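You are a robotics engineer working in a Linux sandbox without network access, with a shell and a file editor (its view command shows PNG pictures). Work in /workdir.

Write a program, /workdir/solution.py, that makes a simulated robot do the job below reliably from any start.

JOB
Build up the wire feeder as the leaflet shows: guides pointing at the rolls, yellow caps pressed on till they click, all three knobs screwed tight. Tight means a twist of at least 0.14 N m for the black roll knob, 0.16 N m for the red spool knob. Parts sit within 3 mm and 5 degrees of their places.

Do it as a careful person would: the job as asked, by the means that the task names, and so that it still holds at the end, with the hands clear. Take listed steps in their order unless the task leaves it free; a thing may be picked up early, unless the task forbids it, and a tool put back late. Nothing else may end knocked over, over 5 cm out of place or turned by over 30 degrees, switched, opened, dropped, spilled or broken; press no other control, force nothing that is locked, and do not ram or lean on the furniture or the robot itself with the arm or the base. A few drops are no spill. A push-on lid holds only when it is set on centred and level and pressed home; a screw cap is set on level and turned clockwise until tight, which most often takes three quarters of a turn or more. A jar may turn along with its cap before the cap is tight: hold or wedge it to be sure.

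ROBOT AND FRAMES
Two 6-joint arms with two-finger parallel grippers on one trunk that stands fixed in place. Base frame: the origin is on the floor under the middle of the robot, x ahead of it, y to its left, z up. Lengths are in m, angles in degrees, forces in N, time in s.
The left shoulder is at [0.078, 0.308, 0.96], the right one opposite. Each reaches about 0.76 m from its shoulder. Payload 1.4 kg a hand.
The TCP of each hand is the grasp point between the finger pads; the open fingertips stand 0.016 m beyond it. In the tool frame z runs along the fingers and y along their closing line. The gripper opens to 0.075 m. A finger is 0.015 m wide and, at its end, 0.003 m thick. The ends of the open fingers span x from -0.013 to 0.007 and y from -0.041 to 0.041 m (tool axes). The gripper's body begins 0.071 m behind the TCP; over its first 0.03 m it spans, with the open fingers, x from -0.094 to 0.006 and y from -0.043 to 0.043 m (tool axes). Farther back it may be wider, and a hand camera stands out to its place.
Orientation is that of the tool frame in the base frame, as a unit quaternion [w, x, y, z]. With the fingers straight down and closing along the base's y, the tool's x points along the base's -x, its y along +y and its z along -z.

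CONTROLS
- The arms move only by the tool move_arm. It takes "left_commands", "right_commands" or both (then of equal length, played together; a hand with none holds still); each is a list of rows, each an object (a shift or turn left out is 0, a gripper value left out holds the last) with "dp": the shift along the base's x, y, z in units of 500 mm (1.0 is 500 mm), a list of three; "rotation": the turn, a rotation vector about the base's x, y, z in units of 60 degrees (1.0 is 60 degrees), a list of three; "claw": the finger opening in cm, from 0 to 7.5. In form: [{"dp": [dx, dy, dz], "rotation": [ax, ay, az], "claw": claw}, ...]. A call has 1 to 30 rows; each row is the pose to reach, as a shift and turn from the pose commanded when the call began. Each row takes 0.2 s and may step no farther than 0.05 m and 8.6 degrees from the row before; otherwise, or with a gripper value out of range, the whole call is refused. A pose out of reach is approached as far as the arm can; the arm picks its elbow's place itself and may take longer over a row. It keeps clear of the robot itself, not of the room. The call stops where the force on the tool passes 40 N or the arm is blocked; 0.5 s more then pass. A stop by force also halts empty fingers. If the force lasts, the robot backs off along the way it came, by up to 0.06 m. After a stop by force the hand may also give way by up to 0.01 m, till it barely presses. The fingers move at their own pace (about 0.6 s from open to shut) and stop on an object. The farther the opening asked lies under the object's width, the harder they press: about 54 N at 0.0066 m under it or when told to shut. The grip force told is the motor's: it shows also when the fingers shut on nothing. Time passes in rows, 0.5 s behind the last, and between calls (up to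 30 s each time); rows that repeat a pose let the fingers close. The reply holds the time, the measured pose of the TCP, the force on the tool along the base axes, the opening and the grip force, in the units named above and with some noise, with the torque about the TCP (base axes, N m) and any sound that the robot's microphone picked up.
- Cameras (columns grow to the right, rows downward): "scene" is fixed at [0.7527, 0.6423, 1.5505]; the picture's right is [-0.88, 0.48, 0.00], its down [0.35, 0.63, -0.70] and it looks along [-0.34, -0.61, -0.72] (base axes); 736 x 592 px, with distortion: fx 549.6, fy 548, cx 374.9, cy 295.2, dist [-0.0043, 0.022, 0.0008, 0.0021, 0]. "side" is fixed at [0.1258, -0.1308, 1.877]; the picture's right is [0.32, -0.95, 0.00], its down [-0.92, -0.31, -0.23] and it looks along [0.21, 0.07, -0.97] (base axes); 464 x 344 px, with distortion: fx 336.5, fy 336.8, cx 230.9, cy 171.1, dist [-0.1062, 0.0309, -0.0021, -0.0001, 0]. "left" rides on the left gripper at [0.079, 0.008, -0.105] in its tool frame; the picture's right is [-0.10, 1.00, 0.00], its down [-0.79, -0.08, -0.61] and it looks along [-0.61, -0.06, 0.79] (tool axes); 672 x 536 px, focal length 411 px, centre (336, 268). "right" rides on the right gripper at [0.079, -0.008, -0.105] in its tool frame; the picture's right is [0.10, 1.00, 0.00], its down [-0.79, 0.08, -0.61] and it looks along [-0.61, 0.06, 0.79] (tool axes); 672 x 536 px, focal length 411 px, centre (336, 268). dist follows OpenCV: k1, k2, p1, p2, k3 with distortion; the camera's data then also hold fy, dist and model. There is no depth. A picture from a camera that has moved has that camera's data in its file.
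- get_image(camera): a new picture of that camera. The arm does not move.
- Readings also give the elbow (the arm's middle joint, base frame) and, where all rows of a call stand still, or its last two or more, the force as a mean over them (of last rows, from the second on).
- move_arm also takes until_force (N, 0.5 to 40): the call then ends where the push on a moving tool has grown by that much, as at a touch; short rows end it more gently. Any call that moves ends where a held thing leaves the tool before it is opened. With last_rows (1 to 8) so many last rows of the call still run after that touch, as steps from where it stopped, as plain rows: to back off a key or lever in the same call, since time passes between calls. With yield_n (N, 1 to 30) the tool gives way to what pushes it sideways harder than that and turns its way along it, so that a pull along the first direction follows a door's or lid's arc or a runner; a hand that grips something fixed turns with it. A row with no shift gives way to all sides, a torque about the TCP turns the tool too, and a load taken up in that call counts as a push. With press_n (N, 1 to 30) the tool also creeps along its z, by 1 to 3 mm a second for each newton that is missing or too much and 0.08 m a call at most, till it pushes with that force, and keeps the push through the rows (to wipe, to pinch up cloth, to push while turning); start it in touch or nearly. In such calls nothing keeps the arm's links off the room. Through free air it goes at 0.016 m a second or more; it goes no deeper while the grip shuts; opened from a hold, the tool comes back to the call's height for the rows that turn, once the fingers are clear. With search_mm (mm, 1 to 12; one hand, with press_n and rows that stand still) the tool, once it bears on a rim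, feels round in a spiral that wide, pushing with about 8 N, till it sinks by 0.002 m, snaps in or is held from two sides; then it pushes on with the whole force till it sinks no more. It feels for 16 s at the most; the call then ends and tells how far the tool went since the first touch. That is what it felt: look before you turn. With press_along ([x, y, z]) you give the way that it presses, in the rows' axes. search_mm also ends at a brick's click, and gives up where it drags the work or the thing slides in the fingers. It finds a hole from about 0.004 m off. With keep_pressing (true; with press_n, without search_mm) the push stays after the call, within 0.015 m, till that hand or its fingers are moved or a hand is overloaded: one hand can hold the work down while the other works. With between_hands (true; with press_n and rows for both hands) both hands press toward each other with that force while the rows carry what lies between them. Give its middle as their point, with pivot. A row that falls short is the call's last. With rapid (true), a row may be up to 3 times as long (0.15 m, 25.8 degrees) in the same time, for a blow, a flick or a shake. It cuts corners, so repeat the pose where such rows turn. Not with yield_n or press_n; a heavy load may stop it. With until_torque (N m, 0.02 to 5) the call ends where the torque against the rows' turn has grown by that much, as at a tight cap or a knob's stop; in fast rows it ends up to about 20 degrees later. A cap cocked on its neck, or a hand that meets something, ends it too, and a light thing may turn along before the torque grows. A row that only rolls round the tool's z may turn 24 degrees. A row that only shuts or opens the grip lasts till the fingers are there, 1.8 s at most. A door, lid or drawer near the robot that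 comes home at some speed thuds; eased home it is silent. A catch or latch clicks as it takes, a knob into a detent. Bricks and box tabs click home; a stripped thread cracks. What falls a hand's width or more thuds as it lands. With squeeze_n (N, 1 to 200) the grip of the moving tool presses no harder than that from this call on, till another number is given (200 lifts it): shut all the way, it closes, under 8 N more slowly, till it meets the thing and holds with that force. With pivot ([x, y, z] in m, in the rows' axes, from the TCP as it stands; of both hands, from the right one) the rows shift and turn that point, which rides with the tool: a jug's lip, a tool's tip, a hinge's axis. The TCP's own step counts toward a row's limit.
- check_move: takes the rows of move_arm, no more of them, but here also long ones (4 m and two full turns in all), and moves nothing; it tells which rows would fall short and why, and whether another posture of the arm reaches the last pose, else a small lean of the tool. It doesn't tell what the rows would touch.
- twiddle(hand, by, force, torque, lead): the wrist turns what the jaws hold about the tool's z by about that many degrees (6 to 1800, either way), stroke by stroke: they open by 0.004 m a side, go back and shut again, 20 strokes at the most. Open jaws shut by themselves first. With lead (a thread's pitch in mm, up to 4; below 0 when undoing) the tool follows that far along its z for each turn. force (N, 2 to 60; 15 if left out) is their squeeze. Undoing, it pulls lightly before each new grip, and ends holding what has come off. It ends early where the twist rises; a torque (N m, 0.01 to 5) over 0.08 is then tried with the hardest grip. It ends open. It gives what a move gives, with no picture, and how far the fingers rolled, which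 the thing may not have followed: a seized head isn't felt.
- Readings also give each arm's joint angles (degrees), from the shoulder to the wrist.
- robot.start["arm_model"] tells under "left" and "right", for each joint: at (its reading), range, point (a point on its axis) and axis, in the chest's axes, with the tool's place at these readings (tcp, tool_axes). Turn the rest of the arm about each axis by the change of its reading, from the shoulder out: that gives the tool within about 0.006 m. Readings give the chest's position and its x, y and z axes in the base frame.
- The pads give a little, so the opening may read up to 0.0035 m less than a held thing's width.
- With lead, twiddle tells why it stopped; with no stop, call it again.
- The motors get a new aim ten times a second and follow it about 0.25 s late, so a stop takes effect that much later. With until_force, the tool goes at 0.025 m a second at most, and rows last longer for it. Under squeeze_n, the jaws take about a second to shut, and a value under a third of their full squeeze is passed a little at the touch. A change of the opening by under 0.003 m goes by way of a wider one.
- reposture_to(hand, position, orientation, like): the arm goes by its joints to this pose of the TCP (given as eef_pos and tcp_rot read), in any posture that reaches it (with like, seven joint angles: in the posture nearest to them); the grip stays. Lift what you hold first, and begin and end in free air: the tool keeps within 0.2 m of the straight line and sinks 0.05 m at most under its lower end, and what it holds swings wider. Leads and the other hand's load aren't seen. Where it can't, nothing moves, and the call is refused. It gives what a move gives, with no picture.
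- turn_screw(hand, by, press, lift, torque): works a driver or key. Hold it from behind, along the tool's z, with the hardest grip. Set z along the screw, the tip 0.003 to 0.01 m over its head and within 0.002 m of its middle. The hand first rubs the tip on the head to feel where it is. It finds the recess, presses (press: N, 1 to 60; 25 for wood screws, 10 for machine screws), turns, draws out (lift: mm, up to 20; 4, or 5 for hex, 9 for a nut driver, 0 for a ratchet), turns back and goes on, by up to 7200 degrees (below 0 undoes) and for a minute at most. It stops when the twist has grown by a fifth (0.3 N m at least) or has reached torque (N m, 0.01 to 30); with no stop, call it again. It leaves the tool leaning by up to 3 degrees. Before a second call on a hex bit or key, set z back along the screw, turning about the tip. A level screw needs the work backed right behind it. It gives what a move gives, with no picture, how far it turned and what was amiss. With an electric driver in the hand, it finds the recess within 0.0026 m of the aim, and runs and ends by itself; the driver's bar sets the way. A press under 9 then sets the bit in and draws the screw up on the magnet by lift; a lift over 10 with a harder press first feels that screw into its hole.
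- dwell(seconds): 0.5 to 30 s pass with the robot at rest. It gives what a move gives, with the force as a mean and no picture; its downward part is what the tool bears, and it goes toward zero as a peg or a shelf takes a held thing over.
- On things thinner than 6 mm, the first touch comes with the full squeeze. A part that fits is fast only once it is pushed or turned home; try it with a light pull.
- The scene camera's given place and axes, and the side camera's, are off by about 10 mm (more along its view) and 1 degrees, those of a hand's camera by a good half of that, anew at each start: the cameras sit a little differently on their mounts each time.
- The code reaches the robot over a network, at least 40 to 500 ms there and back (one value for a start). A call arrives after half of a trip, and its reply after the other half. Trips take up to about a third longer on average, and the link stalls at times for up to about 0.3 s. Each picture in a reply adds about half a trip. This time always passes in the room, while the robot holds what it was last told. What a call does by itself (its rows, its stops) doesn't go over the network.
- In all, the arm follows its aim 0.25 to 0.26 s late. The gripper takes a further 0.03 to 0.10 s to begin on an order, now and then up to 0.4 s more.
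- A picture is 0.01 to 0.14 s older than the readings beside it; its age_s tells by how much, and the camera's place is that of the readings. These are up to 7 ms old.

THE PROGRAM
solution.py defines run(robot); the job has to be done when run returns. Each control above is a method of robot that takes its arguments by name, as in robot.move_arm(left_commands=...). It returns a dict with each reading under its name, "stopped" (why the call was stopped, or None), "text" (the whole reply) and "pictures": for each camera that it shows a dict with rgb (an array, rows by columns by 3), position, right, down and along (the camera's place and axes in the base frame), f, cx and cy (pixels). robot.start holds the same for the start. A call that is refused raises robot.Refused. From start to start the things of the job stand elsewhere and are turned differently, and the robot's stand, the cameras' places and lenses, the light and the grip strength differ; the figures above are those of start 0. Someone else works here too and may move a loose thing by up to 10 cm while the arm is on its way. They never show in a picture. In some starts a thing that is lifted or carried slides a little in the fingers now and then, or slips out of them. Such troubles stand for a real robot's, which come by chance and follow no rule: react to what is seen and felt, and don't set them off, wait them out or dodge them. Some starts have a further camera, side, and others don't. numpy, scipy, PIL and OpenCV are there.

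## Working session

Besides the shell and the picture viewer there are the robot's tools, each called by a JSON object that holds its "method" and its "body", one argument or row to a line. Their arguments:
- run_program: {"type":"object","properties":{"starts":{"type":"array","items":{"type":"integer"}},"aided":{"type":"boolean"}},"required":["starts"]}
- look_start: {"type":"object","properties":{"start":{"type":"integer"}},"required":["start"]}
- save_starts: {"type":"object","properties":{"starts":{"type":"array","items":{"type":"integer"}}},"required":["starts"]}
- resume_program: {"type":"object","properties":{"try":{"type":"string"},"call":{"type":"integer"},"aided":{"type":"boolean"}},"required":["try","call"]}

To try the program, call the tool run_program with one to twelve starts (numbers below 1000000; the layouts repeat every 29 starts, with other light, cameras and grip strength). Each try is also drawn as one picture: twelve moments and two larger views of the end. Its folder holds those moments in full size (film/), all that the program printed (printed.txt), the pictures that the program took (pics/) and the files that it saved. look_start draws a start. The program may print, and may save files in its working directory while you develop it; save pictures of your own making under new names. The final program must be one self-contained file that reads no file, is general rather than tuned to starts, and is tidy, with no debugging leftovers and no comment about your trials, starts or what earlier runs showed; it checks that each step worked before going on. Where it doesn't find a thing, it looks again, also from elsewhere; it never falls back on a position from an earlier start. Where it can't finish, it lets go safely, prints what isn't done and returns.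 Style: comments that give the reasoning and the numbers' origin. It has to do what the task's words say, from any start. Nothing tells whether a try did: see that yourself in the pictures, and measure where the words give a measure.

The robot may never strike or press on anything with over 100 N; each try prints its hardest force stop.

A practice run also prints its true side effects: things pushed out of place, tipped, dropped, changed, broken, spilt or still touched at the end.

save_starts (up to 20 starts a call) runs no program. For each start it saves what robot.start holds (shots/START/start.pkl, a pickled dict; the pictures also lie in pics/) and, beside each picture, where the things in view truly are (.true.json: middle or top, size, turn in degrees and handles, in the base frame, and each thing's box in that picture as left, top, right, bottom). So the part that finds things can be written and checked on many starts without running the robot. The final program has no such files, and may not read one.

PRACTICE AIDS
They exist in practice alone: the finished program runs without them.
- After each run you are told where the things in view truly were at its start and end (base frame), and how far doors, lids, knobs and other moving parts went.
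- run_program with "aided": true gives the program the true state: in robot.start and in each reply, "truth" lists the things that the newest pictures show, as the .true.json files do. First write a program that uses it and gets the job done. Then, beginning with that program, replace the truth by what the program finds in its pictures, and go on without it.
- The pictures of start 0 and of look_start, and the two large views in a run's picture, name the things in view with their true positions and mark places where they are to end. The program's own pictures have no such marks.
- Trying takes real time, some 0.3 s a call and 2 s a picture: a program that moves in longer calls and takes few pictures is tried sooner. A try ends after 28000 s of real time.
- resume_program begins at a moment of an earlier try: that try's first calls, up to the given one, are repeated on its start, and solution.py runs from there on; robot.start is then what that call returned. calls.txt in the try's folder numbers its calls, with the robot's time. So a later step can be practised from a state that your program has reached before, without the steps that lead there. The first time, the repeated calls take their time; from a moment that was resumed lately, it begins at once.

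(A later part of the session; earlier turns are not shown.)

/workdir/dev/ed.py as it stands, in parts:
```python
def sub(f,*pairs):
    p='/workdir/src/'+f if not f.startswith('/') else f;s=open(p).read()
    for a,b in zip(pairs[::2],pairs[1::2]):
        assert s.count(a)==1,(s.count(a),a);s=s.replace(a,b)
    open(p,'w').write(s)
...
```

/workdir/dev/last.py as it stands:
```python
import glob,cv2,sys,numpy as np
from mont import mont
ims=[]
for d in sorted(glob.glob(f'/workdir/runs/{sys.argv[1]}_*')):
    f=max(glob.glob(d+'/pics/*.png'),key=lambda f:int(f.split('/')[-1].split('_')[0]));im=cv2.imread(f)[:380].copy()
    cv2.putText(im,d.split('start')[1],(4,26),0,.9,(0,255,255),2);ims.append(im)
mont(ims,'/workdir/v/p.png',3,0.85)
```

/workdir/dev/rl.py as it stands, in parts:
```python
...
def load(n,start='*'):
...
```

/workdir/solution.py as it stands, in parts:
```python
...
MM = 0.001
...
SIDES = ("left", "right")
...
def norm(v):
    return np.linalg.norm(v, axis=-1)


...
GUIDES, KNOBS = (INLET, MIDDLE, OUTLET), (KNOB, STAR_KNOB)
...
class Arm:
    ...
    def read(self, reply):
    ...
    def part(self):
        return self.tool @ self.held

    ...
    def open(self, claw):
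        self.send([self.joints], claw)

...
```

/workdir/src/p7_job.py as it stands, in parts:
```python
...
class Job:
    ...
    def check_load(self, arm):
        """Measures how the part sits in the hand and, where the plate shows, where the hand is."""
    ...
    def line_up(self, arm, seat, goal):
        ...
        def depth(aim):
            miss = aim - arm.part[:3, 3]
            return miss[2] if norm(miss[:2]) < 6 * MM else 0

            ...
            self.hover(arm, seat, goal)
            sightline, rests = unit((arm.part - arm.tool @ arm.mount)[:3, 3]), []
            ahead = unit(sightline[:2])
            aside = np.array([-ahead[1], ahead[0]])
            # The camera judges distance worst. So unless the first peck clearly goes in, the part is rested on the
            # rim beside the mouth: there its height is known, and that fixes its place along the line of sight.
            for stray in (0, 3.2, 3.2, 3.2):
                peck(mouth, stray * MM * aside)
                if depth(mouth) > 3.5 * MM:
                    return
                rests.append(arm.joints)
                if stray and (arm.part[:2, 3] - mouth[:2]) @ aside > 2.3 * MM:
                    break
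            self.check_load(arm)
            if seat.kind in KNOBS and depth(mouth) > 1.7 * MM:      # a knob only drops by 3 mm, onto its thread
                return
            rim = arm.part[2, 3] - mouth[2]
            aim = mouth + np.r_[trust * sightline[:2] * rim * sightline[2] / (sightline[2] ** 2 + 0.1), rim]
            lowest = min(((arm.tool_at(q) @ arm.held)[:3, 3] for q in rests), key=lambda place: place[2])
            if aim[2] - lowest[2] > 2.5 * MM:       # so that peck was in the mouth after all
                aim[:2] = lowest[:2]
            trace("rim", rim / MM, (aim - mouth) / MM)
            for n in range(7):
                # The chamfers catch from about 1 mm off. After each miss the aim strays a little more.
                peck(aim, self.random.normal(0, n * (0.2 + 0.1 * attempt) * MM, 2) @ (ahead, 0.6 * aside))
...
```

```bash
cd /workdir/dev; python - <<'E'
from ed import *
sub('p7_job.py','''                if depth(mouth) > 3.5 * MM:
                    return
                rests.append(arm.joints)
                if stray and (arm.part[:2, 3] - mouth[:2]) @ aside > 2.3 * MM:
                    break
            self.check_load(arm)
            if seat.kind in KNOBS and depth(mouth) > 1.7 * MM:      # a knob only drops by 3 mm, onto its thread
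                return
''','''                if seat.kind not in KNOBS and depth(mouth) > 3.5 * MM:
                    return
                rests.append(arm.joints)
                on_rim = stray and (arm.part[:2, 3] - mouth[:2]) @ aside > 2.3 * MM
                if on_rim:
                    break
            self.check_load(arm)
            # A knob drops by only 3 mm, onto its thread, and its height can be misjudged by as much. So it counts
            # as on its stud only if the stud has also kept it from being set aside.
            if seat.kind in KNOBS and not on_rim and depth(mouth) > 1.7 * MM:
                return
''')
E
python build.py final; cd ..; md5sum solution.py; wc -l solution.py; awk 'length>120' solution.py; python -m pyflakes solution.py 2>&1 | head -5; python -c "import solution"; grep -nE "trace|truth|open\(['\"]|pickle" solution.py; diff dev/solution_029.py solution.py | grep -c '^[<>]'; sed -n '400,403p' runs/029_start66786/calls.txt | cut -c1-300; ls runs/029_start66786
python - <<'E'
import random,glob
used={int(d.split('start')[1]) for d in glob.glob('/workdir/runs/*_start*') if d.split('start')[1].isdigit()}
s=[170439,379353,838754,369352,46257];r=random.SystemRandom()
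while len(s)<24:
    n=r.randrange(10000,1000000)
    if n not in used and n%29 not in [x%29 for x in s]: s.append(n)
print(s[:12],[x%29 for x in s[:12]]);print(s[12:],[x%29 for x in s[12:]],used&set(s))
E
```

```text
c559df24db7177de05f3dc7562c9a599  solution.py
2165 solution.py
python3.13: No module named pyflakes
48
400 806.5 s move_arm
401 809.2 s move_arm
402 811.7 s move_arm
403 814.4 s move_arm
calls.txt
film
film.png
pics
printed.txt
solution.py
[170439, 379353, 838754, 369352, 46257, 106665, 105349, 811793, 586710, 194285, 188381, 267777] [6, 4, 16, 8, 2, 3, 21, 25, 11, 14, 26, 20]
[822950, 113368, 492036, 875370, 985472, 74023, 884472, 915780, 911498, 641296, 890138, 510545] [17, 7, 22, 5, 23, 15, 1, 18, 28, 19, 12, 0] set()
```

{"method": "run_program", "body": {
  "starts": [170439,379353,838754,369352,46257,106665,105349,811793,586710,194285,188381,267777]
}}

```text
start 170439: the program ran to its end; ended at 2144 s after 1017 calls; force stops 0; side effects: none; picture: runs/032_start170439/film.png
truly, at the start (base frame, m): white inlet guide middle [0.321, 0.357, 0.756], turned -138.0 degrees; green middle guide middle [0.326, 0.461, 0.756], turned -153.0 degrees; brass outlet guide middle [0.309, -0.055, 0.756], turned 168.0 degrees; brass pinion middle [0.534, -0.101, 0.75], turned -122.0 degrees; grey drive gear middle [0.302, 0.084, 0.75], turned -18.0 degrees; steel feed roll middle [0.584, 0.395, 0.746], turned -76.0 degrees; red pressure arm middle [0.482, 0.371, 0.752], turned -61.0 degrees; grey drive gear middle [0.395, -0.242, 0.75], turned 6.0 degrees; steel feed roll middle [0.308, -0.201, 0.746], turned -177.0 degrees; red pressure arm middle [0.32, 0.01, 0.752], turned 23.0 degrees; blue wire spool middle [0.74, 0.432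, 0.762], turned -7.0 degrees; black roll knob middle [0.39, 0.45, 0.751], turned 148.0 degrees; yellow pivot cap middle [0.43, 0.611, 0.748], turned -108.0 degrees; black roll knob middle [0.543, -0.235, 0.751], turned -22.0 degrees; yellow pivot cap middle [0.344, -0.322, 0.748], turned 10.0 degrees; red spool knob middle [0.514, -0.305, 0.75], turned -158.0 degrees
truly, at the end (base frame, m): white inlet guide middle [0.438, 0.121, 0.798], turned -89.0 degrees; green middle guide middle [0.438, 0.045, 0.798], turned 90.0 degrees; brass outlet guide middle [0.438, -0.031, 0.798], turned -91.0 degrees; brass pinion middle [0.405, 0.045, 0.792], turned -90.0 degrees; grey drive gear middle [0.423, 0.082, 0.792], turned -32.0 degrees; steel feed roll middle [0.423, 0.082, 0.796], turned -122.0 degrees; red pressure arm middle [0.46, 0.081, 0.794], turned -90.0 degrees; grey drive gear middle [0.423, 0.009, 0.792], turned 70.0 degrees; steel feed roll middle [0.423, 0.009, 0.796], turned -140.0 degrees; red pressure arm middle [0.46, 0.009, 0.794], turned -90.0 degrees; blue wire spool middle [0.471, 0.208, 0.807], turned -45.0 degrees; black roll knob middle [0.423, 0.081, 0.813], turned 72.0 degrees; yellow pivot cap middle [0.472, 0.101, 0.816], turned 178.0 degrees; black roll knob middle [0.423, 0.009, 0.813], turned 23.0 degrees; yellow pivot cap middle [0.472, 0.029, 0.816], turned 56.0 degrees; red spool knob middle [0.471, 0.208, 0.84], turned -46.0 degrees
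grey drive gear: the part has left the fingers
blue wire spool: the part has left the fingers
blue wire spool: the part has left the fingers
The wire feeder is built up.

start 379353: the program ran to its end; ended at 2234 s after 1056 calls; force stops 0; side effects: none; picture: runs/032_start379353/film.png
truly, at the start (base frame, m): white inlet guide middle [0.476, 0.266, 0.756], turned -168.0 degrees; green middle guide middle [0.441, 0.318, 0.756], turned 123.0 degrees; brass outlet guide middle [0.405, -0.15, 0.756], turned 70.0 degrees; brass pinion middle [0.481, -0.227, 0.75], turned -66.0 degrees; grey drive gear middle [0.421, 0.052, 0.75], turned 10.0 degrees; steel feed roll middle [0.456, 0.38, 0.746], turned 159.0 degrees; red pressure arm middle [0.653, 0.145, 0.752], turned -89.0 degrees; grey drive gear middle [0.456, -0.413, 0.75], turned -95.0 degrees; steel feed roll middle [0.517, -0.29, 0.746], turned -103.0 degrees; red pressure arm middle [0.744, -0.461, 0.752], turned 97.0 degrees; blue wire spool middle [0.699, 0.294, 0.762], turned 168.0 degrees; black roll knob middle [0.573, 0.479, 0.751], turned -136.0 degrees; yellow pivot cap middle [0.457, 0.492, 0.748], turned 126.0 degrees; black roll knob middle [0.662, -0.428, 0.751], turned -176.0 degrees; yellow pivot cap middle [0.52, -0.396, 0.748], turned -155.0 degrees; red spool knob middle [0.578, -0.382, 0.75], turned 18.0 degrees
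truly, at the end (base frame, m): white inlet guide middle [0.538, 0.022, 0.798], turned -90.0 degrees; green middle guide middle [0.538, -0.054, 0.798], turned 90.0 degrees; brass outlet guide middle [0.538, -0.131, 0.798], turned -89.0 degrees; brass pinion middle [0.505, -0.055, 0.792], turned -90.0 degrees; grey drive gear middle [0.523, -0.091, 0.792], turned -22.0 degrees; steel feed roll middle [0.524, -0.091, 0.796], turned 112.0 degrees; red pressure arm middle [0.561, -0.019, 0.794], turned -90.0 degrees; grey drive gear middle [0.523, -0.019, 0.792], turned -59.0 degrees; steel feed roll middle [0.523, -0.019, 0.796], turned -87.0 degrees; red pressure arm middle [0.56, -0.091, 0.794], turned -90.0 degrees; blue wire spool middle [0.571, 0.108, 0.807], turned 136.0 degrees; black roll knob middle [0.523, -0.019, 0.813], turned 167.0 degrees; yellow pivot cap middle [0.572, 0.001, 0.816], turned 64.0 degrees; black roll knob middle [0.523, -0.091, 0.813], turned -134.0 degrees; yellow pivot cap middle [0.572, -0.071, 0.816], turned -111.0 degrees; red spool knob middle [0.571, 0.108, 0.84], turned 135.0 degrees
The wire feeder is built up.

start 838754: the program ran to its end; ended at 2279 s after 1013 calls; force stops 0; side effects: none; picture: runs/032_start838754/film.png
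truly, at the start (base frame, m): white inlet guide middle [0.345, 0.222, 0.756], turned -4.0 degrees; green middle guide middle [0.427, 0.348, 0.756], turned -180.0 degrees; brass outlet guide middle [0.363, -0.295, 0.756], turned -10.0 degrees; brass pinion middle [0.369, -0.214, 0.75], turned 47.0 degrees; grey drive gear middle [0.377, 0.109, 0.75], turned 102.0 degrees; steel feed roll middle [0.47, 0.269, 0.746], turned -57.0 degrees; red pressure arm middle [0.367, -0.001, 0.752], turned -24.0 degrees; grey drive gear middle [0.731, -0.438, 0.75], turned -154.0 degrees; steel feed roll middle [0.376, -0.361, 0.746], turned -10.0 degrees; red pressure arm middle [0.359, -0.136, 0.752], turned 117.0 degrees; blue wire spool middle [0.615, 0.333, 0.762], turned 151.0 degrees; black roll knob middle [0.484, 0.325, 0.751], turned 161.0 degrees; yellow pivot cap middle [0.346, 0.304, 0.748], turned -90.0 degrees; black roll knob middle [0.46, -0.425, 0.751], turned 40.0 degrees; yellow pivot cap middle [0.347, -0.436, 0.748], turned 79.0 degrees; red spool knob middle [0.556, -0.424, 0.75], turned 179.0 degrees
truly, at the end (base frame, m): white inlet guide middle [0.489, -0.029, 0.798], turned -91.0 degrees; green middle guide middle [0.489, -0.105, 0.798], turned 92.0 degrees; brass outlet guide middle [0.488, -0.181, 0.798], turned -90.0 degrees; brass pinion middle [0.455, -0.105, 0.792], turned 89.0 degrees; grey drive gear middle [0.473, -0.069, 0.792], turned 98.0 degrees; steel feed roll middle [0.472, -0.141, 0.796], turned -87.0 degrees; red pressure arm middle [0.51, -0.069, 0.794], turned -90.0 degrees; grey drive gear middle [0.473, -0.141, 0.792], turned -58.0 degrees; steel feed roll middle [0.473, -0.069, 0.796], turned 5.0 degrees; red pressure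 arm middle [0.51, -0.14, 0.794], turned -90.0 degrees; blue wire spool middle [0.521, 0.058, 0.807], turned 120.0 degrees; black roll knob middle [0.473, -0.141, 0.813], turned 132.0 degrees; yellow pivot cap middle [0.522, -0.121, 0.816], turned -154.0 degrees; black roll knob middle [0.473, -0.069, 0.813], turned 96.0 degrees; yellow pivot cap middle [0.522, -0.049, 0.816], turned 138.0 degrees; red spool knob middle [0.521, 0.058, 0.84], turned -105.0 degrees
The wire feeder is built up.

start 369352: the program ran to its end; ended at 1949 s after 977 calls; force stops 1, the hardest at 40 N; side effects: none; picture: runs/032_start369352/film.png
truly, at the start (base frame, m): white inlet guide middle [0.377, 0.218, 0.756], turned -153.0 degrees; green middle guide middle [0.526, 0.278, 0.756], turned -97.0 degrees; brass outlet guide middle [0.434, -0.179, 0.756], turned -79.0 degrees; brass pinion middle [0.564, -0.281, 0.75], turned 168.0 degrees; grey drive gear middle [0.638, 0.126, 0.75], turned -31.0 degrees; steel feed roll middle [0.486, 0.481, 0.746], turned 41.0 degrees; red pressure arm middle [0.375, 0.12, 0.752], turned 43.0 degrees; grey drive gear middle [0.367, -0.087, 0.75], turned -40.0 degrees; steel feed roll middle [0.403, -0.257, 0.746], turned 58.0 degrees; red pressure arm middle [0.66, -0.395, 0.752], turned -159.0 degrees; blue wire spool middle [0.673, 0.374, 0.762], turned -139.0 degrees; black roll knob middle [0.562, 0.474, 0.751], turned -180.0 degrees; yellow pivot cap middle [0.438, 0.413, 0.748], turned 149.0 degrees; black roll knob middle [0.442, -0.31, 0.751], turned -85.0 degrees; yellow pivot cap middle [0.391, -0.311, 0.748], turned 31.0 degrees; red spool knob middle [0.602, -0.2, 0.75], turned -165.0 degrees
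truly, at the end (base frame, m): white inlet guide middle [0.489, 0.071, 0.798], turned -89.0 degrees; green middle guide middle [0.488, -0.005, 0.798], turned -89.0 degrees; brass outlet guide middle [0.489, -0.081, 0.798], turned -90.0 degrees; brass pinion middle [0.455, -0.005, 0.792], turned -180.0 degrees; grey drive gear middle [0.473, -0.041, 0.792], turned -9.0 degrees; steel feed roll middle [0.473, 0.032, 0.796], turned -45.0 degrees; red pressure arm middle [0.51, 0.031, 0.794], turned -90.0 degrees; grey drive gear middle [0.473, 0.031, 0.792], turned -11.0 degrees; steel feed roll middle [0.473, -0.041, 0.796], turned 117.0 degrees; red pressure arm middle [0.511, -0.041, 0.794], turned -90.0 degrees; blue wire spool middle [0.521, 0.158, 0.807], turned -165.0 degrees; black roll knob middle [0.473, 0.031, 0.813], turned 135.0 degrees; yellow pivot cap middle [0.522, 0.051, 0.816], turned 104.0 degrees; black roll knob middle [0.473, -0.041, 0.813], turned -39.0 degrees; yellow pivot cap middle [0.522, -0.021, 0.816], turned 60.0 degrees; red spool knob middle [0.521, 0.158, 0.84], turned -75.0 degrees
The wire feeder is built up.

start 46257: the program ran to its end; ended at 2487 s after 1074 calls; force stops 0; side effects: none; picture: runs/032_start46257/film.png
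truly, at the start (base frame, m): white inlet guide middle [0.443, 0.234, 0.756], turned 142.0 degrees; green middle guide middle [0.524, 0.344, 0.756], turned -161.0 degrees; brass outlet guide middle [0.462, -0.302, 0.756], turned 48.0 degrees; brass pinion middle [0.52, -0.366, 0.75], turned 170.0 degrees; grey drive gear middle [0.416, 0.473, 0.75], turned -139.0 degrees; steel feed roll middle [0.642, 0.385, 0.746], turned 18.0 degrees; red pressure arm middle [0.693, 0.307, 0.752], turned 96.0 degrees; grey drive gear middle [0.427, -0.239, 0.75], turned 115.0 degrees; steel feed roll middle [0.538, -0.275, 0.746], turned 143.0 degrees; red pressure arm middle [0.41, -0.125, 0.752], turned 166.0 degrees; blue wire spool middle [0.754, 0.466, 0.762], turned 127.0 degrees; black roll knob middle [0.579, 0.431, 0.751], turned -73.0 degrees; yellow pivot cap middle [0.427, 0.382, 0.748], turned -82.0 degrees; black roll knob middle [0.431, -0.413, 0.751], turned -58.0 degrees; yellow pivot cap middle [0.429, -0.352, 0.748], turned 5.0 degrees; red spool knob middle [0.699, -0.334, 0.75], turned -124.0 degrees
truly, at the end (base frame, m): white inlet guide middle [0.538, 0.071, 0.798], turned -90.0 degrees; green middle guide middle [0.538, -0.005, 0.798], turned -90.0 degrees; brass outlet guide middle [0.538, -0.081, 0.798], turned -89.0 degrees; brass pinion middle [0.505, -0.005, 0.792], turned -180.0 degrees; grey drive gear middle [0.523, 0.031, 0.792], turned -176.0 degrees; steel feed roll middle [0.523, 0.031, 0.796], turned -15.0 degrees; red pressure arm middle [0.561, -0.041, 0.794], turned -90.0 degrees; grey drive gear middle [0.523, -0.041, 0.792], turned 115.0 degrees; steel feed roll middle [0.523, -0.041, 0.796], turned 171.0 degrees; red pressure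 arm middle [0.56, 0.031, 0.794], turned -90.0 degrees; blue wire spool middle [0.571, 0.158, 0.807], turned 90.0 degrees; black roll knob middle [0.523, 0.031, 0.813], turned -104.0 degrees; yellow pivot cap middle [0.572, 0.051, 0.816], turned -126.0 degrees; black roll knob middle [0.523, -0.041, 0.813], turned 0.0 degrees; yellow pivot cap middle [0.572, -0.021, 0.816], turned 36.0 degrees; red spool knob middle [0.571, 0.158, 0.84], turned -30.0 degrees
red pressure arm: the part has left the fingers
The wire feeder is built up.

start 106665: the program ran to its end; ended at 1982 s after 958 calls; force stops 0; side effects: none; picture: runs/032_start106665/film.png
truly, at the start (base frame, m): white inlet guide middle [0.313, 0.052, 0.756], turned -33.0 degrees; green middle guide middle [0.419, 0.225, 0.756], turned 105.0 degrees; brass outlet guide middle [0.399, -0.382, 0.756], turned -24.0 degrees; brass pinion middle [0.597, -0.363, 0.75], turned -50.0 degrees; grey drive gear middle [0.487, 0.335, 0.75], turned 5.0 degrees; steel feed roll middle [0.375, 0.204, 0.746], turned 9.0 degrees; red pressure arm middle [0.577, -0.006, 0.752], turned -171.0 degrees; grey drive gear middle [0.545, -0.569, 0.75], turned 115.0 degrees; steel feed roll middle [0.378, -0.445, 0.746], turned -102.0 degrees; red pressure arm middle [0.519, -0.396, 0.752], turned 51.0 degrees; blue wire spool middle [0.605, 0.281, 0.762], turned 109.0 degrees; black roll knob middle [0.393, 0.406, 0.751], turned -146.0 degrees; yellow pivot cap middle [0.393, 0.346, 0.748], turned -41.0 degrees; black roll knob middle [0.434, -0.428, 0.751], turned 149.0 degrees; yellow pivot cap middle [0.394, -0.51, 0.748], turned -128.0 degrees; red spool knob middle [0.634, -0.49, 0.75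], turned 46.0 degrees
truly, at the end (base frame, m): white inlet guide middle [0.439, -0.079, 0.798], turned -90.0 degrees; green middle guide middle [0.439, -0.155, 0.798], turned 90.0 degrees; brass outlet guide middle [0.438, -0.231, 0.798], turned -90.0 degrees; brass pinion middle [0.405, -0.155, 0.792], turned 0.0 degrees; grey drive gear middle [0.423, -0.119, 0.792], turned -60.0 degrees; steel feed roll middle [0.424, -0.191, 0.796], turned -33.0 degrees; red pressure arm middle [0.461, -0.191, 0.794], turned -90.0 degrees; grey drive gear middle [0.423, -0.191, 0.792], turned 158.0 degrees; steel feed roll middle [0.423, -0.119, 0.796], turned -76.0 degrees; red pressure arm middle [0.461, -0.119, 0.794], turned -90.0 degrees; blue wire spool middle [0.471, 0.008, 0.807], turned 60.0 degrees; black roll knob middle [0.423, -0.191, 0.813], turned 156.0 degrees; yellow pivot cap middle [0.472, -0.171, 0.816], turned -82.0 degrees; black roll knob middle [0.423, -0.119, 0.813], turned -151.0 degrees; yellow pivot cap middle [0.472, -0.099, 0.816], turned -83.0 degrees; red spool knob middle [0.471, 0.008, 0.84], turned 105.0 degrees
The wire feeder is built up.

start 105349: the program ran to its end; ended at 2223 s after 963 calls; force stops 0; side effects: none; picture: runs/032_start105349/film.png
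truly, at the start (base frame, m): white inlet guide middle [0.431, 0.246, 0.756], turned 89.0 degrees; green middle guide middle [0.317, 0.196, 0.756], turned 148.0 degrees; brass outlet guide middle [0.313, -0.261, 0.756], turned 95.0 degrees; brass pinion middle [0.593, -0.241, 0.75], turned -92.0 degrees; grey drive gear middle [0.511, 0.196, 0.75], turned 20.0 degrees; steel feed roll middle [0.324, 0.254, 0.746], turned 92.0 degrees; red pressure arm middle [0.512, 0.372, 0.752], turned 125.0 degrees; grey drive gear middle [0.37, -0.396, 0.75], turned 160.0 degrees; steel feed roll middle [0.497, -0.283, 0.746], turned 3.0 degrees; red pressure arm middle [0.487, -0.516, 0.752], turned -29.0 degrees; blue wire spool middle [0.644, 0.275, 0.762], turned 38.0 degrees; black roll knob middle [0.385, 0.28, 0.751], turned -117.0 degrees; yellow pivot cap middle [0.397, 0.41, 0.748], turned 51.0 degrees; black roll knob middle [0.406, -0.488, 0.751], turned 155.0 degrees; yellow pivot cap middle [0.353, -0.337, 0.748], turned -61.0 degrees; red spool knob middle [0.564, -0.309, 0.75], turned 101.0 degrees
truly, at the end (base frame, m): white inlet guide middle [0.439, -0.029, 0.798], turned -90.0 degrees; green middle guide middle [0.439, -0.105, 0.798], turned 90.0 degrees; brass outlet guide middle [0.438, -0.181, 0.798], turned -90.0 degrees; brass pinion middle [0.405, -0.105, 0.792], turned -89.0 degrees; grey drive gear middle [0.423, -0.141, 0.792], turned -44.0 degrees; steel feed roll middle [0.423, -0.141, 0.796], turned 71.0 degrees; red pressure arm middle [0.461, -0.141, 0.794], turned -90.0 degrees; grey drive gear middle [0.423, -0.069, 0.792], turned -95.0 degrees; steel feed roll middle [0.423, -0.069, 0.796], turned 5.0 degrees; red pressure arm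 middle [0.46, -0.069, 0.794], turned -90.0 degrees; blue wire spool middle [0.471, 0.058, 0.807], turned 1.0 degrees; black roll knob middle [0.423, -0.141, 0.813], turned -143.0 degrees; yellow pivot cap middle [0.472, -0.121, 0.816], turned -8.0 degrees; black roll knob middle [0.423, -0.069, 0.813], turned -128.0 degrees; yellow pivot cap middle [0.472, -0.049, 0.816], turned -30.0 degrees; red spool knob middle [0.471, 0.058, 0.84], turned 165.0 degrees
red pressure arm: the part has left the fingers
The wire feeder is built up.

start 811793: the program ran to its end; ended at 2351 s after 1003 calls; force stops 0; side effects: none; picture: runs/032_start811793/film.png
truly, at the start (base frame, m): white inlet guide middle [0.347, 0.211, 0.756], turned 100.0 degrees; green middle guide middle [0.432, 0.294, 0.756], turned 126.0 degrees; brass outlet guide middle [0.425, -0.271, 0.756], turned -67.0 degrees; brass pinion middle [0.443, -0.44, 0.75], turned -41.0 degrees; grey drive gear middle [0.363, 0.075, 0.75], turned 120.0 degrees; steel feed roll middle [0.596, 0.214, 0.746], turned -70.0 degrees; red pressure arm middle [0.503, 0.249, 0.752], turned 151.0 degrees; grey drive gear middle [0.355, -0.146, 0.75], turned -141.0 degrees; steel feed roll middle [0.522, -0.328, 0.746], turned -80.0 degrees; red pressure arm middle [0.606, -0.397, 0.752], turned 46.0 degrees; blue wire spool middle [0.701, 0.277, 0.762], turned -73.0 degrees; black roll knob middle [0.594, 0.274, 0.751], turned -124.0 degrees; yellow pivot cap middle [0.351, 0.331, 0.748], turned 115.0 degrees; black roll knob middle [0.483, -0.529, 0.751], turned -68.0 degrees; yellow pivot cap middle [0.51, -0.443, 0.748], turned 122.0 degrees; red spool knob middle [0.57, -0.511, 0.75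], turned 137.0 degrees
truly, at the end (base frame, m): white inlet guide middle [0.488, -0.029, 0.798], turned -90.0 degrees; green middle guide middle [0.489, -0.105, 0.798], turned 92.0 degrees; brass outlet guide middle [0.489, -0.181, 0.798], turned -90.0 degrees; brass pinion middle [0.455, -0.105, 0.792], turned 0.0 degrees; grey drive gear middle [0.473, -0.141, 0.792], turned 78.0 degrees; steel feed roll middle [0.473, -0.141, 0.796], turned -85.0 degrees; red pressure arm middle [0.51, -0.069, 0.794], turned -90.0 degrees; grey drive gear middle [0.473, -0.069, 0.792], turned 169.0 degrees; steel feed roll middle [0.473, -0.069, 0.796], turned -78.0 degrees; red pressure arm middle [0.511, -0.141, 0.794], turned -90.0 degrees; blue wire spool middle [0.521, 0.058, 0.807], turned -135.0 degrees; black roll knob middle [0.473, -0.141, 0.813], turned -156.0 degrees; yellow pivot cap middle [0.522, -0.121, 0.816], turned 115.0 degrees; black roll knob middle [0.473, -0.069, 0.813], turned 4.0 degrees; yellow pivot cap middle [0.522, -0.049, 0.816], turned 164.0 degrees; red spool knob middle [0.521, 0.058, 0.84], turned -151.0 degrees
The wire feeder is built up.

start 586710: the program ran to its end; ended at 1895 s after 928 calls; force stops 0; side effects: none; picture: runs/032_start586710/film.png
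truly, at the start (base frame, m): white inlet guide middle [0.335, 0.216, 0.756], turned 38.0 degrees; green middle guide middle [0.475, 0.332, 0.756], turned 84.0 degrees; brass outlet guide middle [0.351, -0.146, 0.756], turned 126.0 degrees; brass pinion middle [0.334, -0.034, 0.75], turned 176.0 degrees; grey drive gear middle [0.292, 0.127, 0.75], turned 51.0 degrees; steel feed roll middle [0.425, 0.312, 0.746], turned -73.0 degrees; red pressure arm middle [0.554, 0.304, 0.752], turned 61.0 degrees; grey drive gear middle [0.595, -0.028, 0.75], turned 129.0 degrees; steel feed roll middle [0.386, -0.327, 0.746], turned 48.0 degrees; red pressure arm middle [0.345, -0.236, 0.752], turned 48.0 degrees; blue wire spool middle [0.586, 0.48, 0.762], turned 125.0 degrees; black roll knob middle [0.361, 0.417, 0.751], turned 28.0 degrees; yellow pivot cap middle [0.412, 0.457, 0.748], turned -173.0 degrees; black roll knob middle [0.462, -0.274, 0.751], turned 57.0 degrees; yellow pivot cap middle [0.313, -0.38, 0.748], turned 175.0 degrees; red spool knob middle [0.552, -0.309, 0.75], turned -164.0 degrees
truly, at the end (base frame, m): white inlet guide middle [0.438, 0.071, 0.798], turned -89.0 degrees; green middle guide middle [0.438, -0.005, 0.798], turned 90.0 degrees; brass outlet guide middle [0.438, -0.081, 0.798], turned -90.0 degrees; brass pinion middle [0.405, -0.005, 0.792], turned -180.0 degrees; grey drive gear middle [0.423, 0.031, 0.792], turned 11.0 degrees; steel feed roll middle [0.422, 0.031, 0.796], turned -136.0 degrees; red pressure arm middle [0.46, 0.031, 0.794], turned -90.0 degrees; grey drive gear middle [0.423, -0.041, 0.792], turned 133.0 degrees; steel feed roll middle [0.423, -0.041, 0.796], turned 63.0 degrees; red pressure arm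 middle [0.46, -0.041, 0.794], turned -90.0 degrees; blue wire spool middle [0.471, 0.158, 0.807], turned 75.0 degrees; black roll knob middle [0.423, 0.031, 0.813], turned -31.0 degrees; yellow pivot cap middle [0.472, 0.051, 0.816], turned 140.0 degrees; black roll knob middle [0.423, -0.041, 0.813], turned 99.0 degrees; yellow pivot cap middle [0.472, -0.021, 0.816], turned -128.0 degrees; red spool knob middle [0.471, 0.158, 0.84], turned -61.0 degrees
The wire feeder is built up.

start 194285: the program ran to its end; ended at 2502 s after 1083 calls; force stops 0; side effects: none; picture: runs/032_start194285/film.png
truly, at the start (base frame, m): white inlet guide middle [0.466, 0.317, 0.756], turned -95.0 degrees; green middle guide middle [0.563, 0.375, 0.756], turned -155.0 degrees; brass outlet guide middle [0.407, -0.265, 0.756], turned 140.0 degrees; brass pinion middle [0.417, -0.125, 0.75], turned 77.0 degrees; grey drive gear middle [0.419, 0.08, 0.75], turned -147.0 degrees; steel feed roll middle [0.657, 0.247, 0.746], turned -81.0 degrees; red pressure arm middle [0.584, 0.251, 0.752], turned 7.0 degrees; grey drive gear middle [0.433, -0.044, 0.75], turned 108.0 degrees; steel feed roll middle [0.659, -0.29, 0.746], turned 16.0 degrees; red pressure arm middle [0.594, -0.286, 0.752], turned 94.0 degrees; blue wire spool middle [0.683, 0.356, 0.762], turned -5.0 degrees; black roll knob middle [0.525, 0.447, 0.751], turned -95.0 degrees; yellow pivot cap middle [0.432, 0.366, 0.748], turned 164.0 degrees; black roll knob middle [0.581, -0.37, 0.751], turned 94.0 degrees; yellow pivot cap middle [0.531, -0.309, 0.748], turned 99.0 degrees; red spool knob middle [0.775, -0.385, 0.75], turned -152.0 degrees
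truly, at the end (base frame, m): white inlet guide middle [0.538, 0.021, 0.798], turned -90.0 degrees; green middle guide middle [0.539, -0.055, 0.798], turned -90.0 degrees; brass outlet guide middle [0.539, -0.131, 0.798], turned -90.0 degrees; brass pinion middle [0.505, -0.055, 0.792], turned 90.0 degrees; grey drive gear middle [0.523, -0.019, 0.792], turned -147.0 degrees; steel feed roll middle [0.522, -0.019, 0.796], turned -109.0 degrees; red pressure arm middle [0.561, -0.019, 0.794], turned -90.0 degrees; grey drive gear middle [0.523, -0.091, 0.792], turned 115.0 degrees; steel feed roll middle [0.523, -0.091, 0.796], turned 30.0 degrees; red pressure arm middle [0.561, -0.091, 0.794], turned -90.0 degrees; blue wire spool middle [0.571, 0.108, 0.807], turned -44.0 degrees; black roll knob middle [0.523, -0.019, 0.813], turned -123.0 degrees; yellow pivot cap middle [0.572, 0.001, 0.816], turned 133.0 degrees; black roll knob middle [0.523, -0.091, 0.813], turned 139.0 degrees; yellow pivot cap middle [0.572, -0.071, 0.816], turned 131.0 degrees; red spool knob middle [0.571, 0.108, 0.84], turned -60.0 degrees
The wire feeder is built up.

start 188381: the program ran to its end; ended at 2030 s after 973 calls; force stops 0; side effects: none; picture: runs/032_start188381/film.png
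truly, at the start (base frame, m): white inlet guide middle [0.305, 0.208, 0.756], turned -111.0 degrees; green middle guide middle [0.413, 0.307, 0.756], turned 29.0 degrees; brass outlet guide middle [0.326, -0.263, 0.756], turned -5.0 degrees; brass pinion middle [0.564, -0.352, 0.75], turned 21.0 degrees; grey drive gear middle [0.446, 0.148, 0.75], turned 101.0 degrees; steel feed roll middle [0.525, 0.11, 0.746], turned -86.0 degrees; red pressure arm middle [0.297, -0.007, 0.752], turned 162.0 degrees; grey drive gear middle [0.365, -0.322, 0.75], turned -133.0 degrees; steel feed roll middle [0.413, -0.396, 0.746], turned -100.0 degrees; red pressure arm middle [0.337, -0.204, 0.752], turned -175.0 degrees; blue wire spool middle [0.655, 0.3, 0.762], turned -118.0 degrees; black roll knob middle [0.504, 0.33, 0.751], turned -15.0 degrees; yellow pivot cap middle [0.415, 0.424, 0.748], turned -69.0 degrees; black roll knob middle [0.375, -0.495, 0.751], turned -43.0 degrees; yellow pivot cap middle [0.292, -0.446, 0.748], turned -1.0 degrees; red spool knob middle [0.7, -0.353, 0.75], turned -83.0 degrees
truly, at the end (base frame, m): white inlet guide middle [0.439, -0.078, 0.798], turned -90.0 degrees; green middle guide middle [0.438, -0.155, 0.798], turned -91.0 degrees; brass outlet guide middle [0.438, -0.231, 0.798], turned -90.0 degrees; brass pinion middle [0.405, -0.155, 0.792], turned 0.0 degrees; grey drive gear middle [0.423, -0.191, 0.792], turned 68.0 degrees; steel feed roll middle [0.423, -0.19, 0.796], turned -131.0 degrees; red pressure arm middle [0.46, -0.191, 0.794], turned -90.0 degrees; grey drive gear middle [0.423, -0.119, 0.792], turned -41.0 degrees; steel feed roll middle [0.423, -0.119, 0.796], turned -80.0 degrees; red pressure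 arm middle [0.46, -0.119, 0.794], turned -90.0 degrees; blue wire spool middle [0.471, 0.008, 0.807], turned -135.0 degrees; black roll knob middle [0.423, -0.191, 0.813], turned -59.0 degrees; yellow pivot cap middle [0.472, -0.171, 0.816], turned -126.0 degrees; black roll knob middle [0.423, -0.119, 0.813], turned 36.0 degrees; yellow pivot cap middle [0.472, -0.099, 0.816], turned 73.0 degrees; red spool knob middle [0.471, 0.008, 0.84], turned -16.0 degrees
red pressure arm: the part has shifted too far in the fingers
The wire feeder is built up.

start 267777: the program ran to its end; ended at 2334 s after 1088 calls; force stops 0; side effects: none; picture: runs/032_start267777/film.png
truly, at the start (base frame, m): white inlet guide middle [0.423, 0.122, 0.756], turned -60.0 degrees; green middle guide middle [0.477, 0.221, 0.756], turned -176.0 degrees; brass outlet guide middle [0.429, -0.169, 0.756], turned 69.0 degrees; brass pinion middle [0.436, -0.357, 0.75], turned -151.0 degrees; grey drive gear middle [0.602, 0.474, 0.75], turned 85.0 degrees; steel feed roll middle [0.521, 0.292, 0.746], turned -122.0 degrees; red pressure arm middle [0.729, 0.229, 0.752], turned -37.0 degrees; grey drive gear middle [0.625, -0.244, 0.75], turned 147.0 degrees; steel feed roll middle [0.52, -0.36, 0.746], turned 133.0 degrees; red pressure arm middle [0.486, -0.28, 0.752], turned 22.0 degrees; blue wire spool middle [0.626, 0.348, 0.762], turned 110.0 degrees; black roll knob middle [0.414, 0.341, 0.751], turned -104.0 degrees; yellow pivot cap middle [0.502, 0.374, 0.748], turned 107.0 degrees; black roll knob middle [0.58, -0.455, 0.751], turned 105.0 degrees; yellow pivot cap middle [0.478, -0.415, 0.748], turned -41.0 degrees; red spool knob middle [0.659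, -0.419, 0.75], turned -27.0 degrees
truly, at the end (base frame, m): white inlet guide middle [0.538, 0.021, 0.798], turned -90.0 degrees; green middle guide middle [0.538, -0.055, 0.798], turned 90.0 degrees; brass outlet guide middle [0.538, -0.131, 0.798], turned -88.0 degrees; brass pinion middle [0.505, -0.055, 0.792], turned 180.0 degrees; grey drive gear middle [0.523, -0.019, 0.792], turned 37.0 degrees; steel feed roll middle [0.523, -0.091, 0.796], turned -151.0 degrees; red pressure arm middle [0.56, -0.091, 0.794], turned -90.0 degrees; grey drive gear middle [0.523, -0.091, 0.792], turned 169.0 degrees; steel feed roll middle [0.523, -0.019, 0.796], turned 162.0 degrees; red pressure arm middle [0.561, -0.019, 0.794], turned -90.0 degrees; blue wire spool middle [0.571, 0.108, 0.807], turned 75.0 degrees; black roll knob middle [0.523, -0.091, 0.813], turned -147.0 degrees; yellow pivot cap middle [0.572, 0.001, 0.816], turned 64.0 degrees; black roll knob middle [0.523, -0.019, 0.813], turned 168.0 degrees; yellow pivot cap middle [0.572, -0.071, 0.816], turned 2.0 degrees; red spool knob middle [0.571, 0.108, 0.84], turned 60.0 degrees
The wire feeder is built up.
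```

```bash
cd /workdir; awk '{$1="";$2="";print}' runs/032_start369352/calls.txt | sort | uniq -c; ls runs/032_start369352/pics | head -8; grep -n "stopped" src/*.py; sed -n '/def send/,/def restate/p' src/p5_arm.py | head -70; sed -n '/def press/,/def shut/p' src/p5_arm.py | head -30; cd dev; sed -i 's/,3,0.85)/,4,0.55)/' last.py; python last.py 032
```

```text
    104   s get_image
    660   s move_arm
    213   s reposture_to
000_left.json
000_left.png
000_right.json
000_right.png
000_scene.json
000_scene.png
000_side.json
000_side.png
src/p5_arm.py:184:        """Plays joint commands as rows, split where a step would be too long. False if stopped."""
src/p5_arm.py:203:            if self.reply["stopped"] or "out of reach" in self.reply["text"]:
src/p7_job.py:41:            raise Setback("the arm was stopped on its way")
src/p7_job.py:539:        """Presses ever harder till the click is heard, and stays well under the 40 N at which a move is stopped."""
    def send(self, commands, claw=None, **options):
        """Plays joint commands as rows, split where a step would be too long. False if stopped."""
        self.claw = self.claw if claw is None else float(np.clip(claw, 0, OPEN))
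        steps, todo = [self.command], [limited(q + self.lifting(q)) for q in commands]
        while todo:
            step = untwist(inv(fk(self.side, steps[-1])) @ fk(self.side, todo[0]))
            if norm(step[:3]) > 0.049 or norm(step[3:]) > 8.4 * DEG:
                todo.insert(0, (steps[-1] + todo[0]) / 2)
            else:
                steps.append(todo.pop(0))
        for batch in np.array_split(steps[1:], (len(steps) + 28) // 30):
            start = fk(self.side, self.command)
            rows = [dict(dp=((T[:3, 3] - start[:3, 3]) / 0.5).tolist(), claw=self.claw * 100,
                         rotation=(rotvec(T[:3, :3] @ start[:3, :3].T) / (60 * DEG)).tolist())
                    for T in (fk(self.side, q) for q in batch)]
            try:
                self.read(self.robot.move_arm(**{self.side + "_commands": rows}, **options))
            except self.robot.Refused as refusal:
                raise Setback(f"a move was refused: {refusal}") from refusal
            self.command = batch[-1]
            if self.reply["stopped"] or "out of reach" in self.reply["text"]:
                self.restate(limited(self.q + self.lifting(self.q)))
                return False
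        return True

    def restate(self, command):
    def press(self, force, shake=0.0, turn=0.0):
        """Pushes down with about that force while the wrist circles and rolls with these leads."""
        q = self.joints
        push = self.pushing(q, force)
        aim = q + push + friction(q, push) * (0, 1, 1, 0, 0, 0)
        phases = np.arange(12 if shake or turn else 0) * np.pi / 3
        wiggle = [np.array([0, 0, 0, shake * np.sin(a), shake * np.cos(a), turn * np.sin(a / 2)]) for a in phases]
        return self.send([aim] + [aim + lead for lead in wiggle] + [aim])

    def look(self):
        """A picture from this hand's camera, with the camera's true pose."""
        pic = Picture(self.robot.get_image(camera=self.side)["pictures"][self.side], self.balance)
        pic.T = self.tool @ self.mount
        pic.in_front = [(finger_shape(self.opening), inv(self.mount))]
        return pic

    def learn_camera(self, pic):
        """Learns the camera's colour cast and, from the outline of the open fingers, how it sits on the hand."""
        self.balance, fingers = pic.balance, finger_shape(self.opening)
        offsets = np.array([(0, 0, 0), *itertools.product((-5, 0, 5), (-5, 5), (-8, 8))]) * MM
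        fits = [Fit(pic, fingers, shift(*offset) @ inv(self.mount), spread(6, 6, 0.15, 0.15), (10, 6, 4, 2))
                for offset in offsets]
        best = max(fits, key=lambda fit: fit.score)
        fit = Fit(pic, fingers, best.view, spread(4, 4, 0.5, 0.5), (2, 1.5, 1, 0.7))
        trace("fingers", self.side, fit.score)
        if fit.score > 0.6:
            self.mount = inv(fit.view)

    def sight_plate(self, pic):
        """Adds a view of the plate to the calibration; False if it is not seen."""
```

View /workdir/v/p.png

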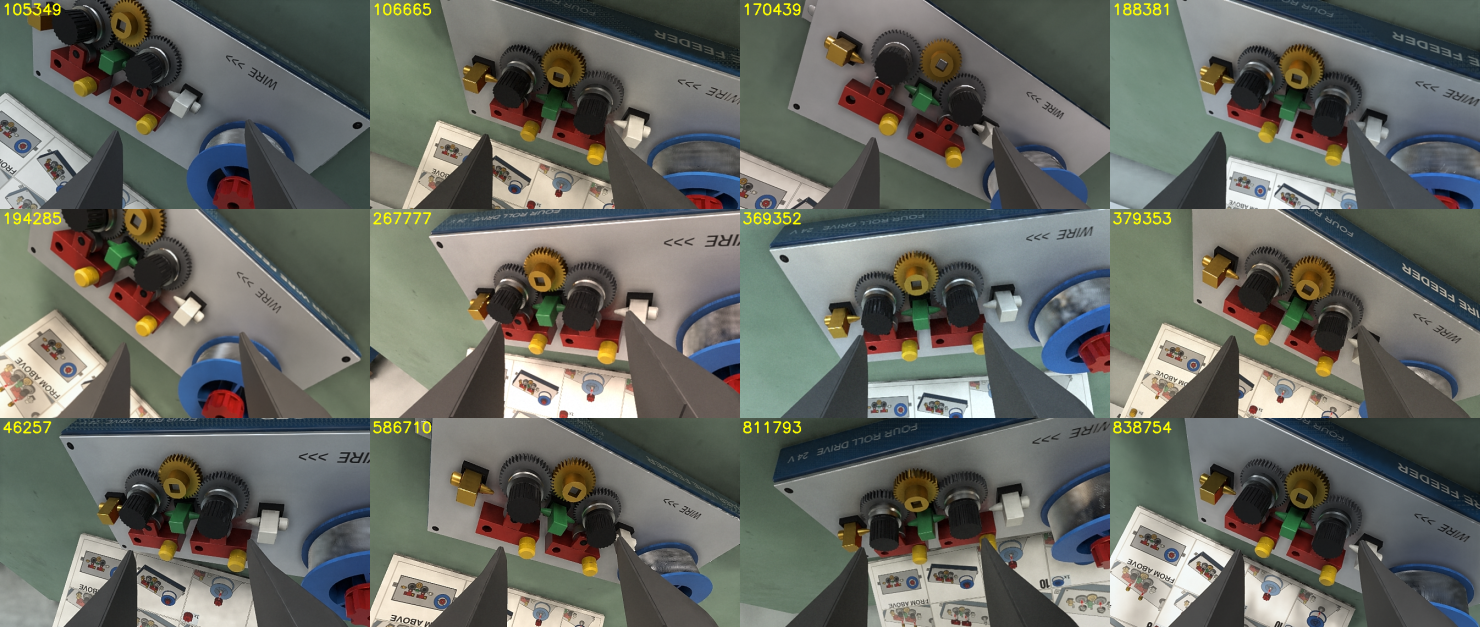

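```bash
cd /workdir; md5sum solution.py runs/032_*/solution.py | cut -c1-32 | uniq -c; cd dev; python - <<'E'
from rl import *
import re
rows=[];tq=[];snaps=[]
for d in sorted(glob.glob('/workdir/runs/027_*')+glob.glob('/workdir/runs/03[01]_*')):
    L=pickle.load(open(d+'/log.pkl','rb'));txt=open(d+'/out.txt').read();T=[(int(m[1]),m[2]) for m in re.finditer(r'^\d+s c(\d+) p-?\d+ (?!!!)(\w+)',txt,re.M)]
    for e in L:
        if e['kind'] in('move_arm','reposture_to') and 'o' in e:
            f=max(norm(np.array(e['o'][s+'_wrist_force'])) for s in SIDES)
            if f>22: rows.append((next((t for c,t in T if c>=e['n']),'end'),f))
    tq+=[float(x) for x in re.findall(r'tighten \S+ \S+ (\S+)\n[^\n]* align',txt)];snaps.append(len(re.findall('snap',txt)))
for t in sorted({r[0] for r in rows}): x=[r[1] for r in rows if r[0]==t];print(t,len(x),round(max(x),1))
print('final torques',len(tq),min(tq),max(tq),'snaps',snaps)
E
grep -nE "#.*(\bstart [0-9]|\btrial|\btries showed|earlier run|TODO|debug)" ../solution.py; head -16 ../solution.py
```

```text
     13 c559df24db7177de05f3dc7562c9a599
final torques 59 0.49 0.95 snaps [2, 2, 2, 2, 2, 2, 2, 2, 2, 2, 2, 2, 2, 2, 2, 2, 2, 2, 2, 2]
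"""Builds up the wire feeder in the order of its leaflet.

The parts fit with a play of under a millimetre, while the arms are soft and truly lie
millimetres and degrees from their readings. So everything is measured against the feeder:

1. Edge models of the fingers, the plate and the parts are fitted to the pictures.
2. Each arm is calibrated on views of the plate, and then takes stock of the parts.
3. A part is looked at from close by, picked up, measured in the hand, pecked into the mouth
   of its seat and slid home. Caps are pressed till they click, knobs turned till they are tight.
4. Each step is checked by sight, grip, sound or torque. After a setback the part is sought anew.

Units are m, radians and N, unless a comment or a factor MM or DEG says otherwise.
Poses are 4 x 4 matrices.
"""
import contextlib
import itertools
```

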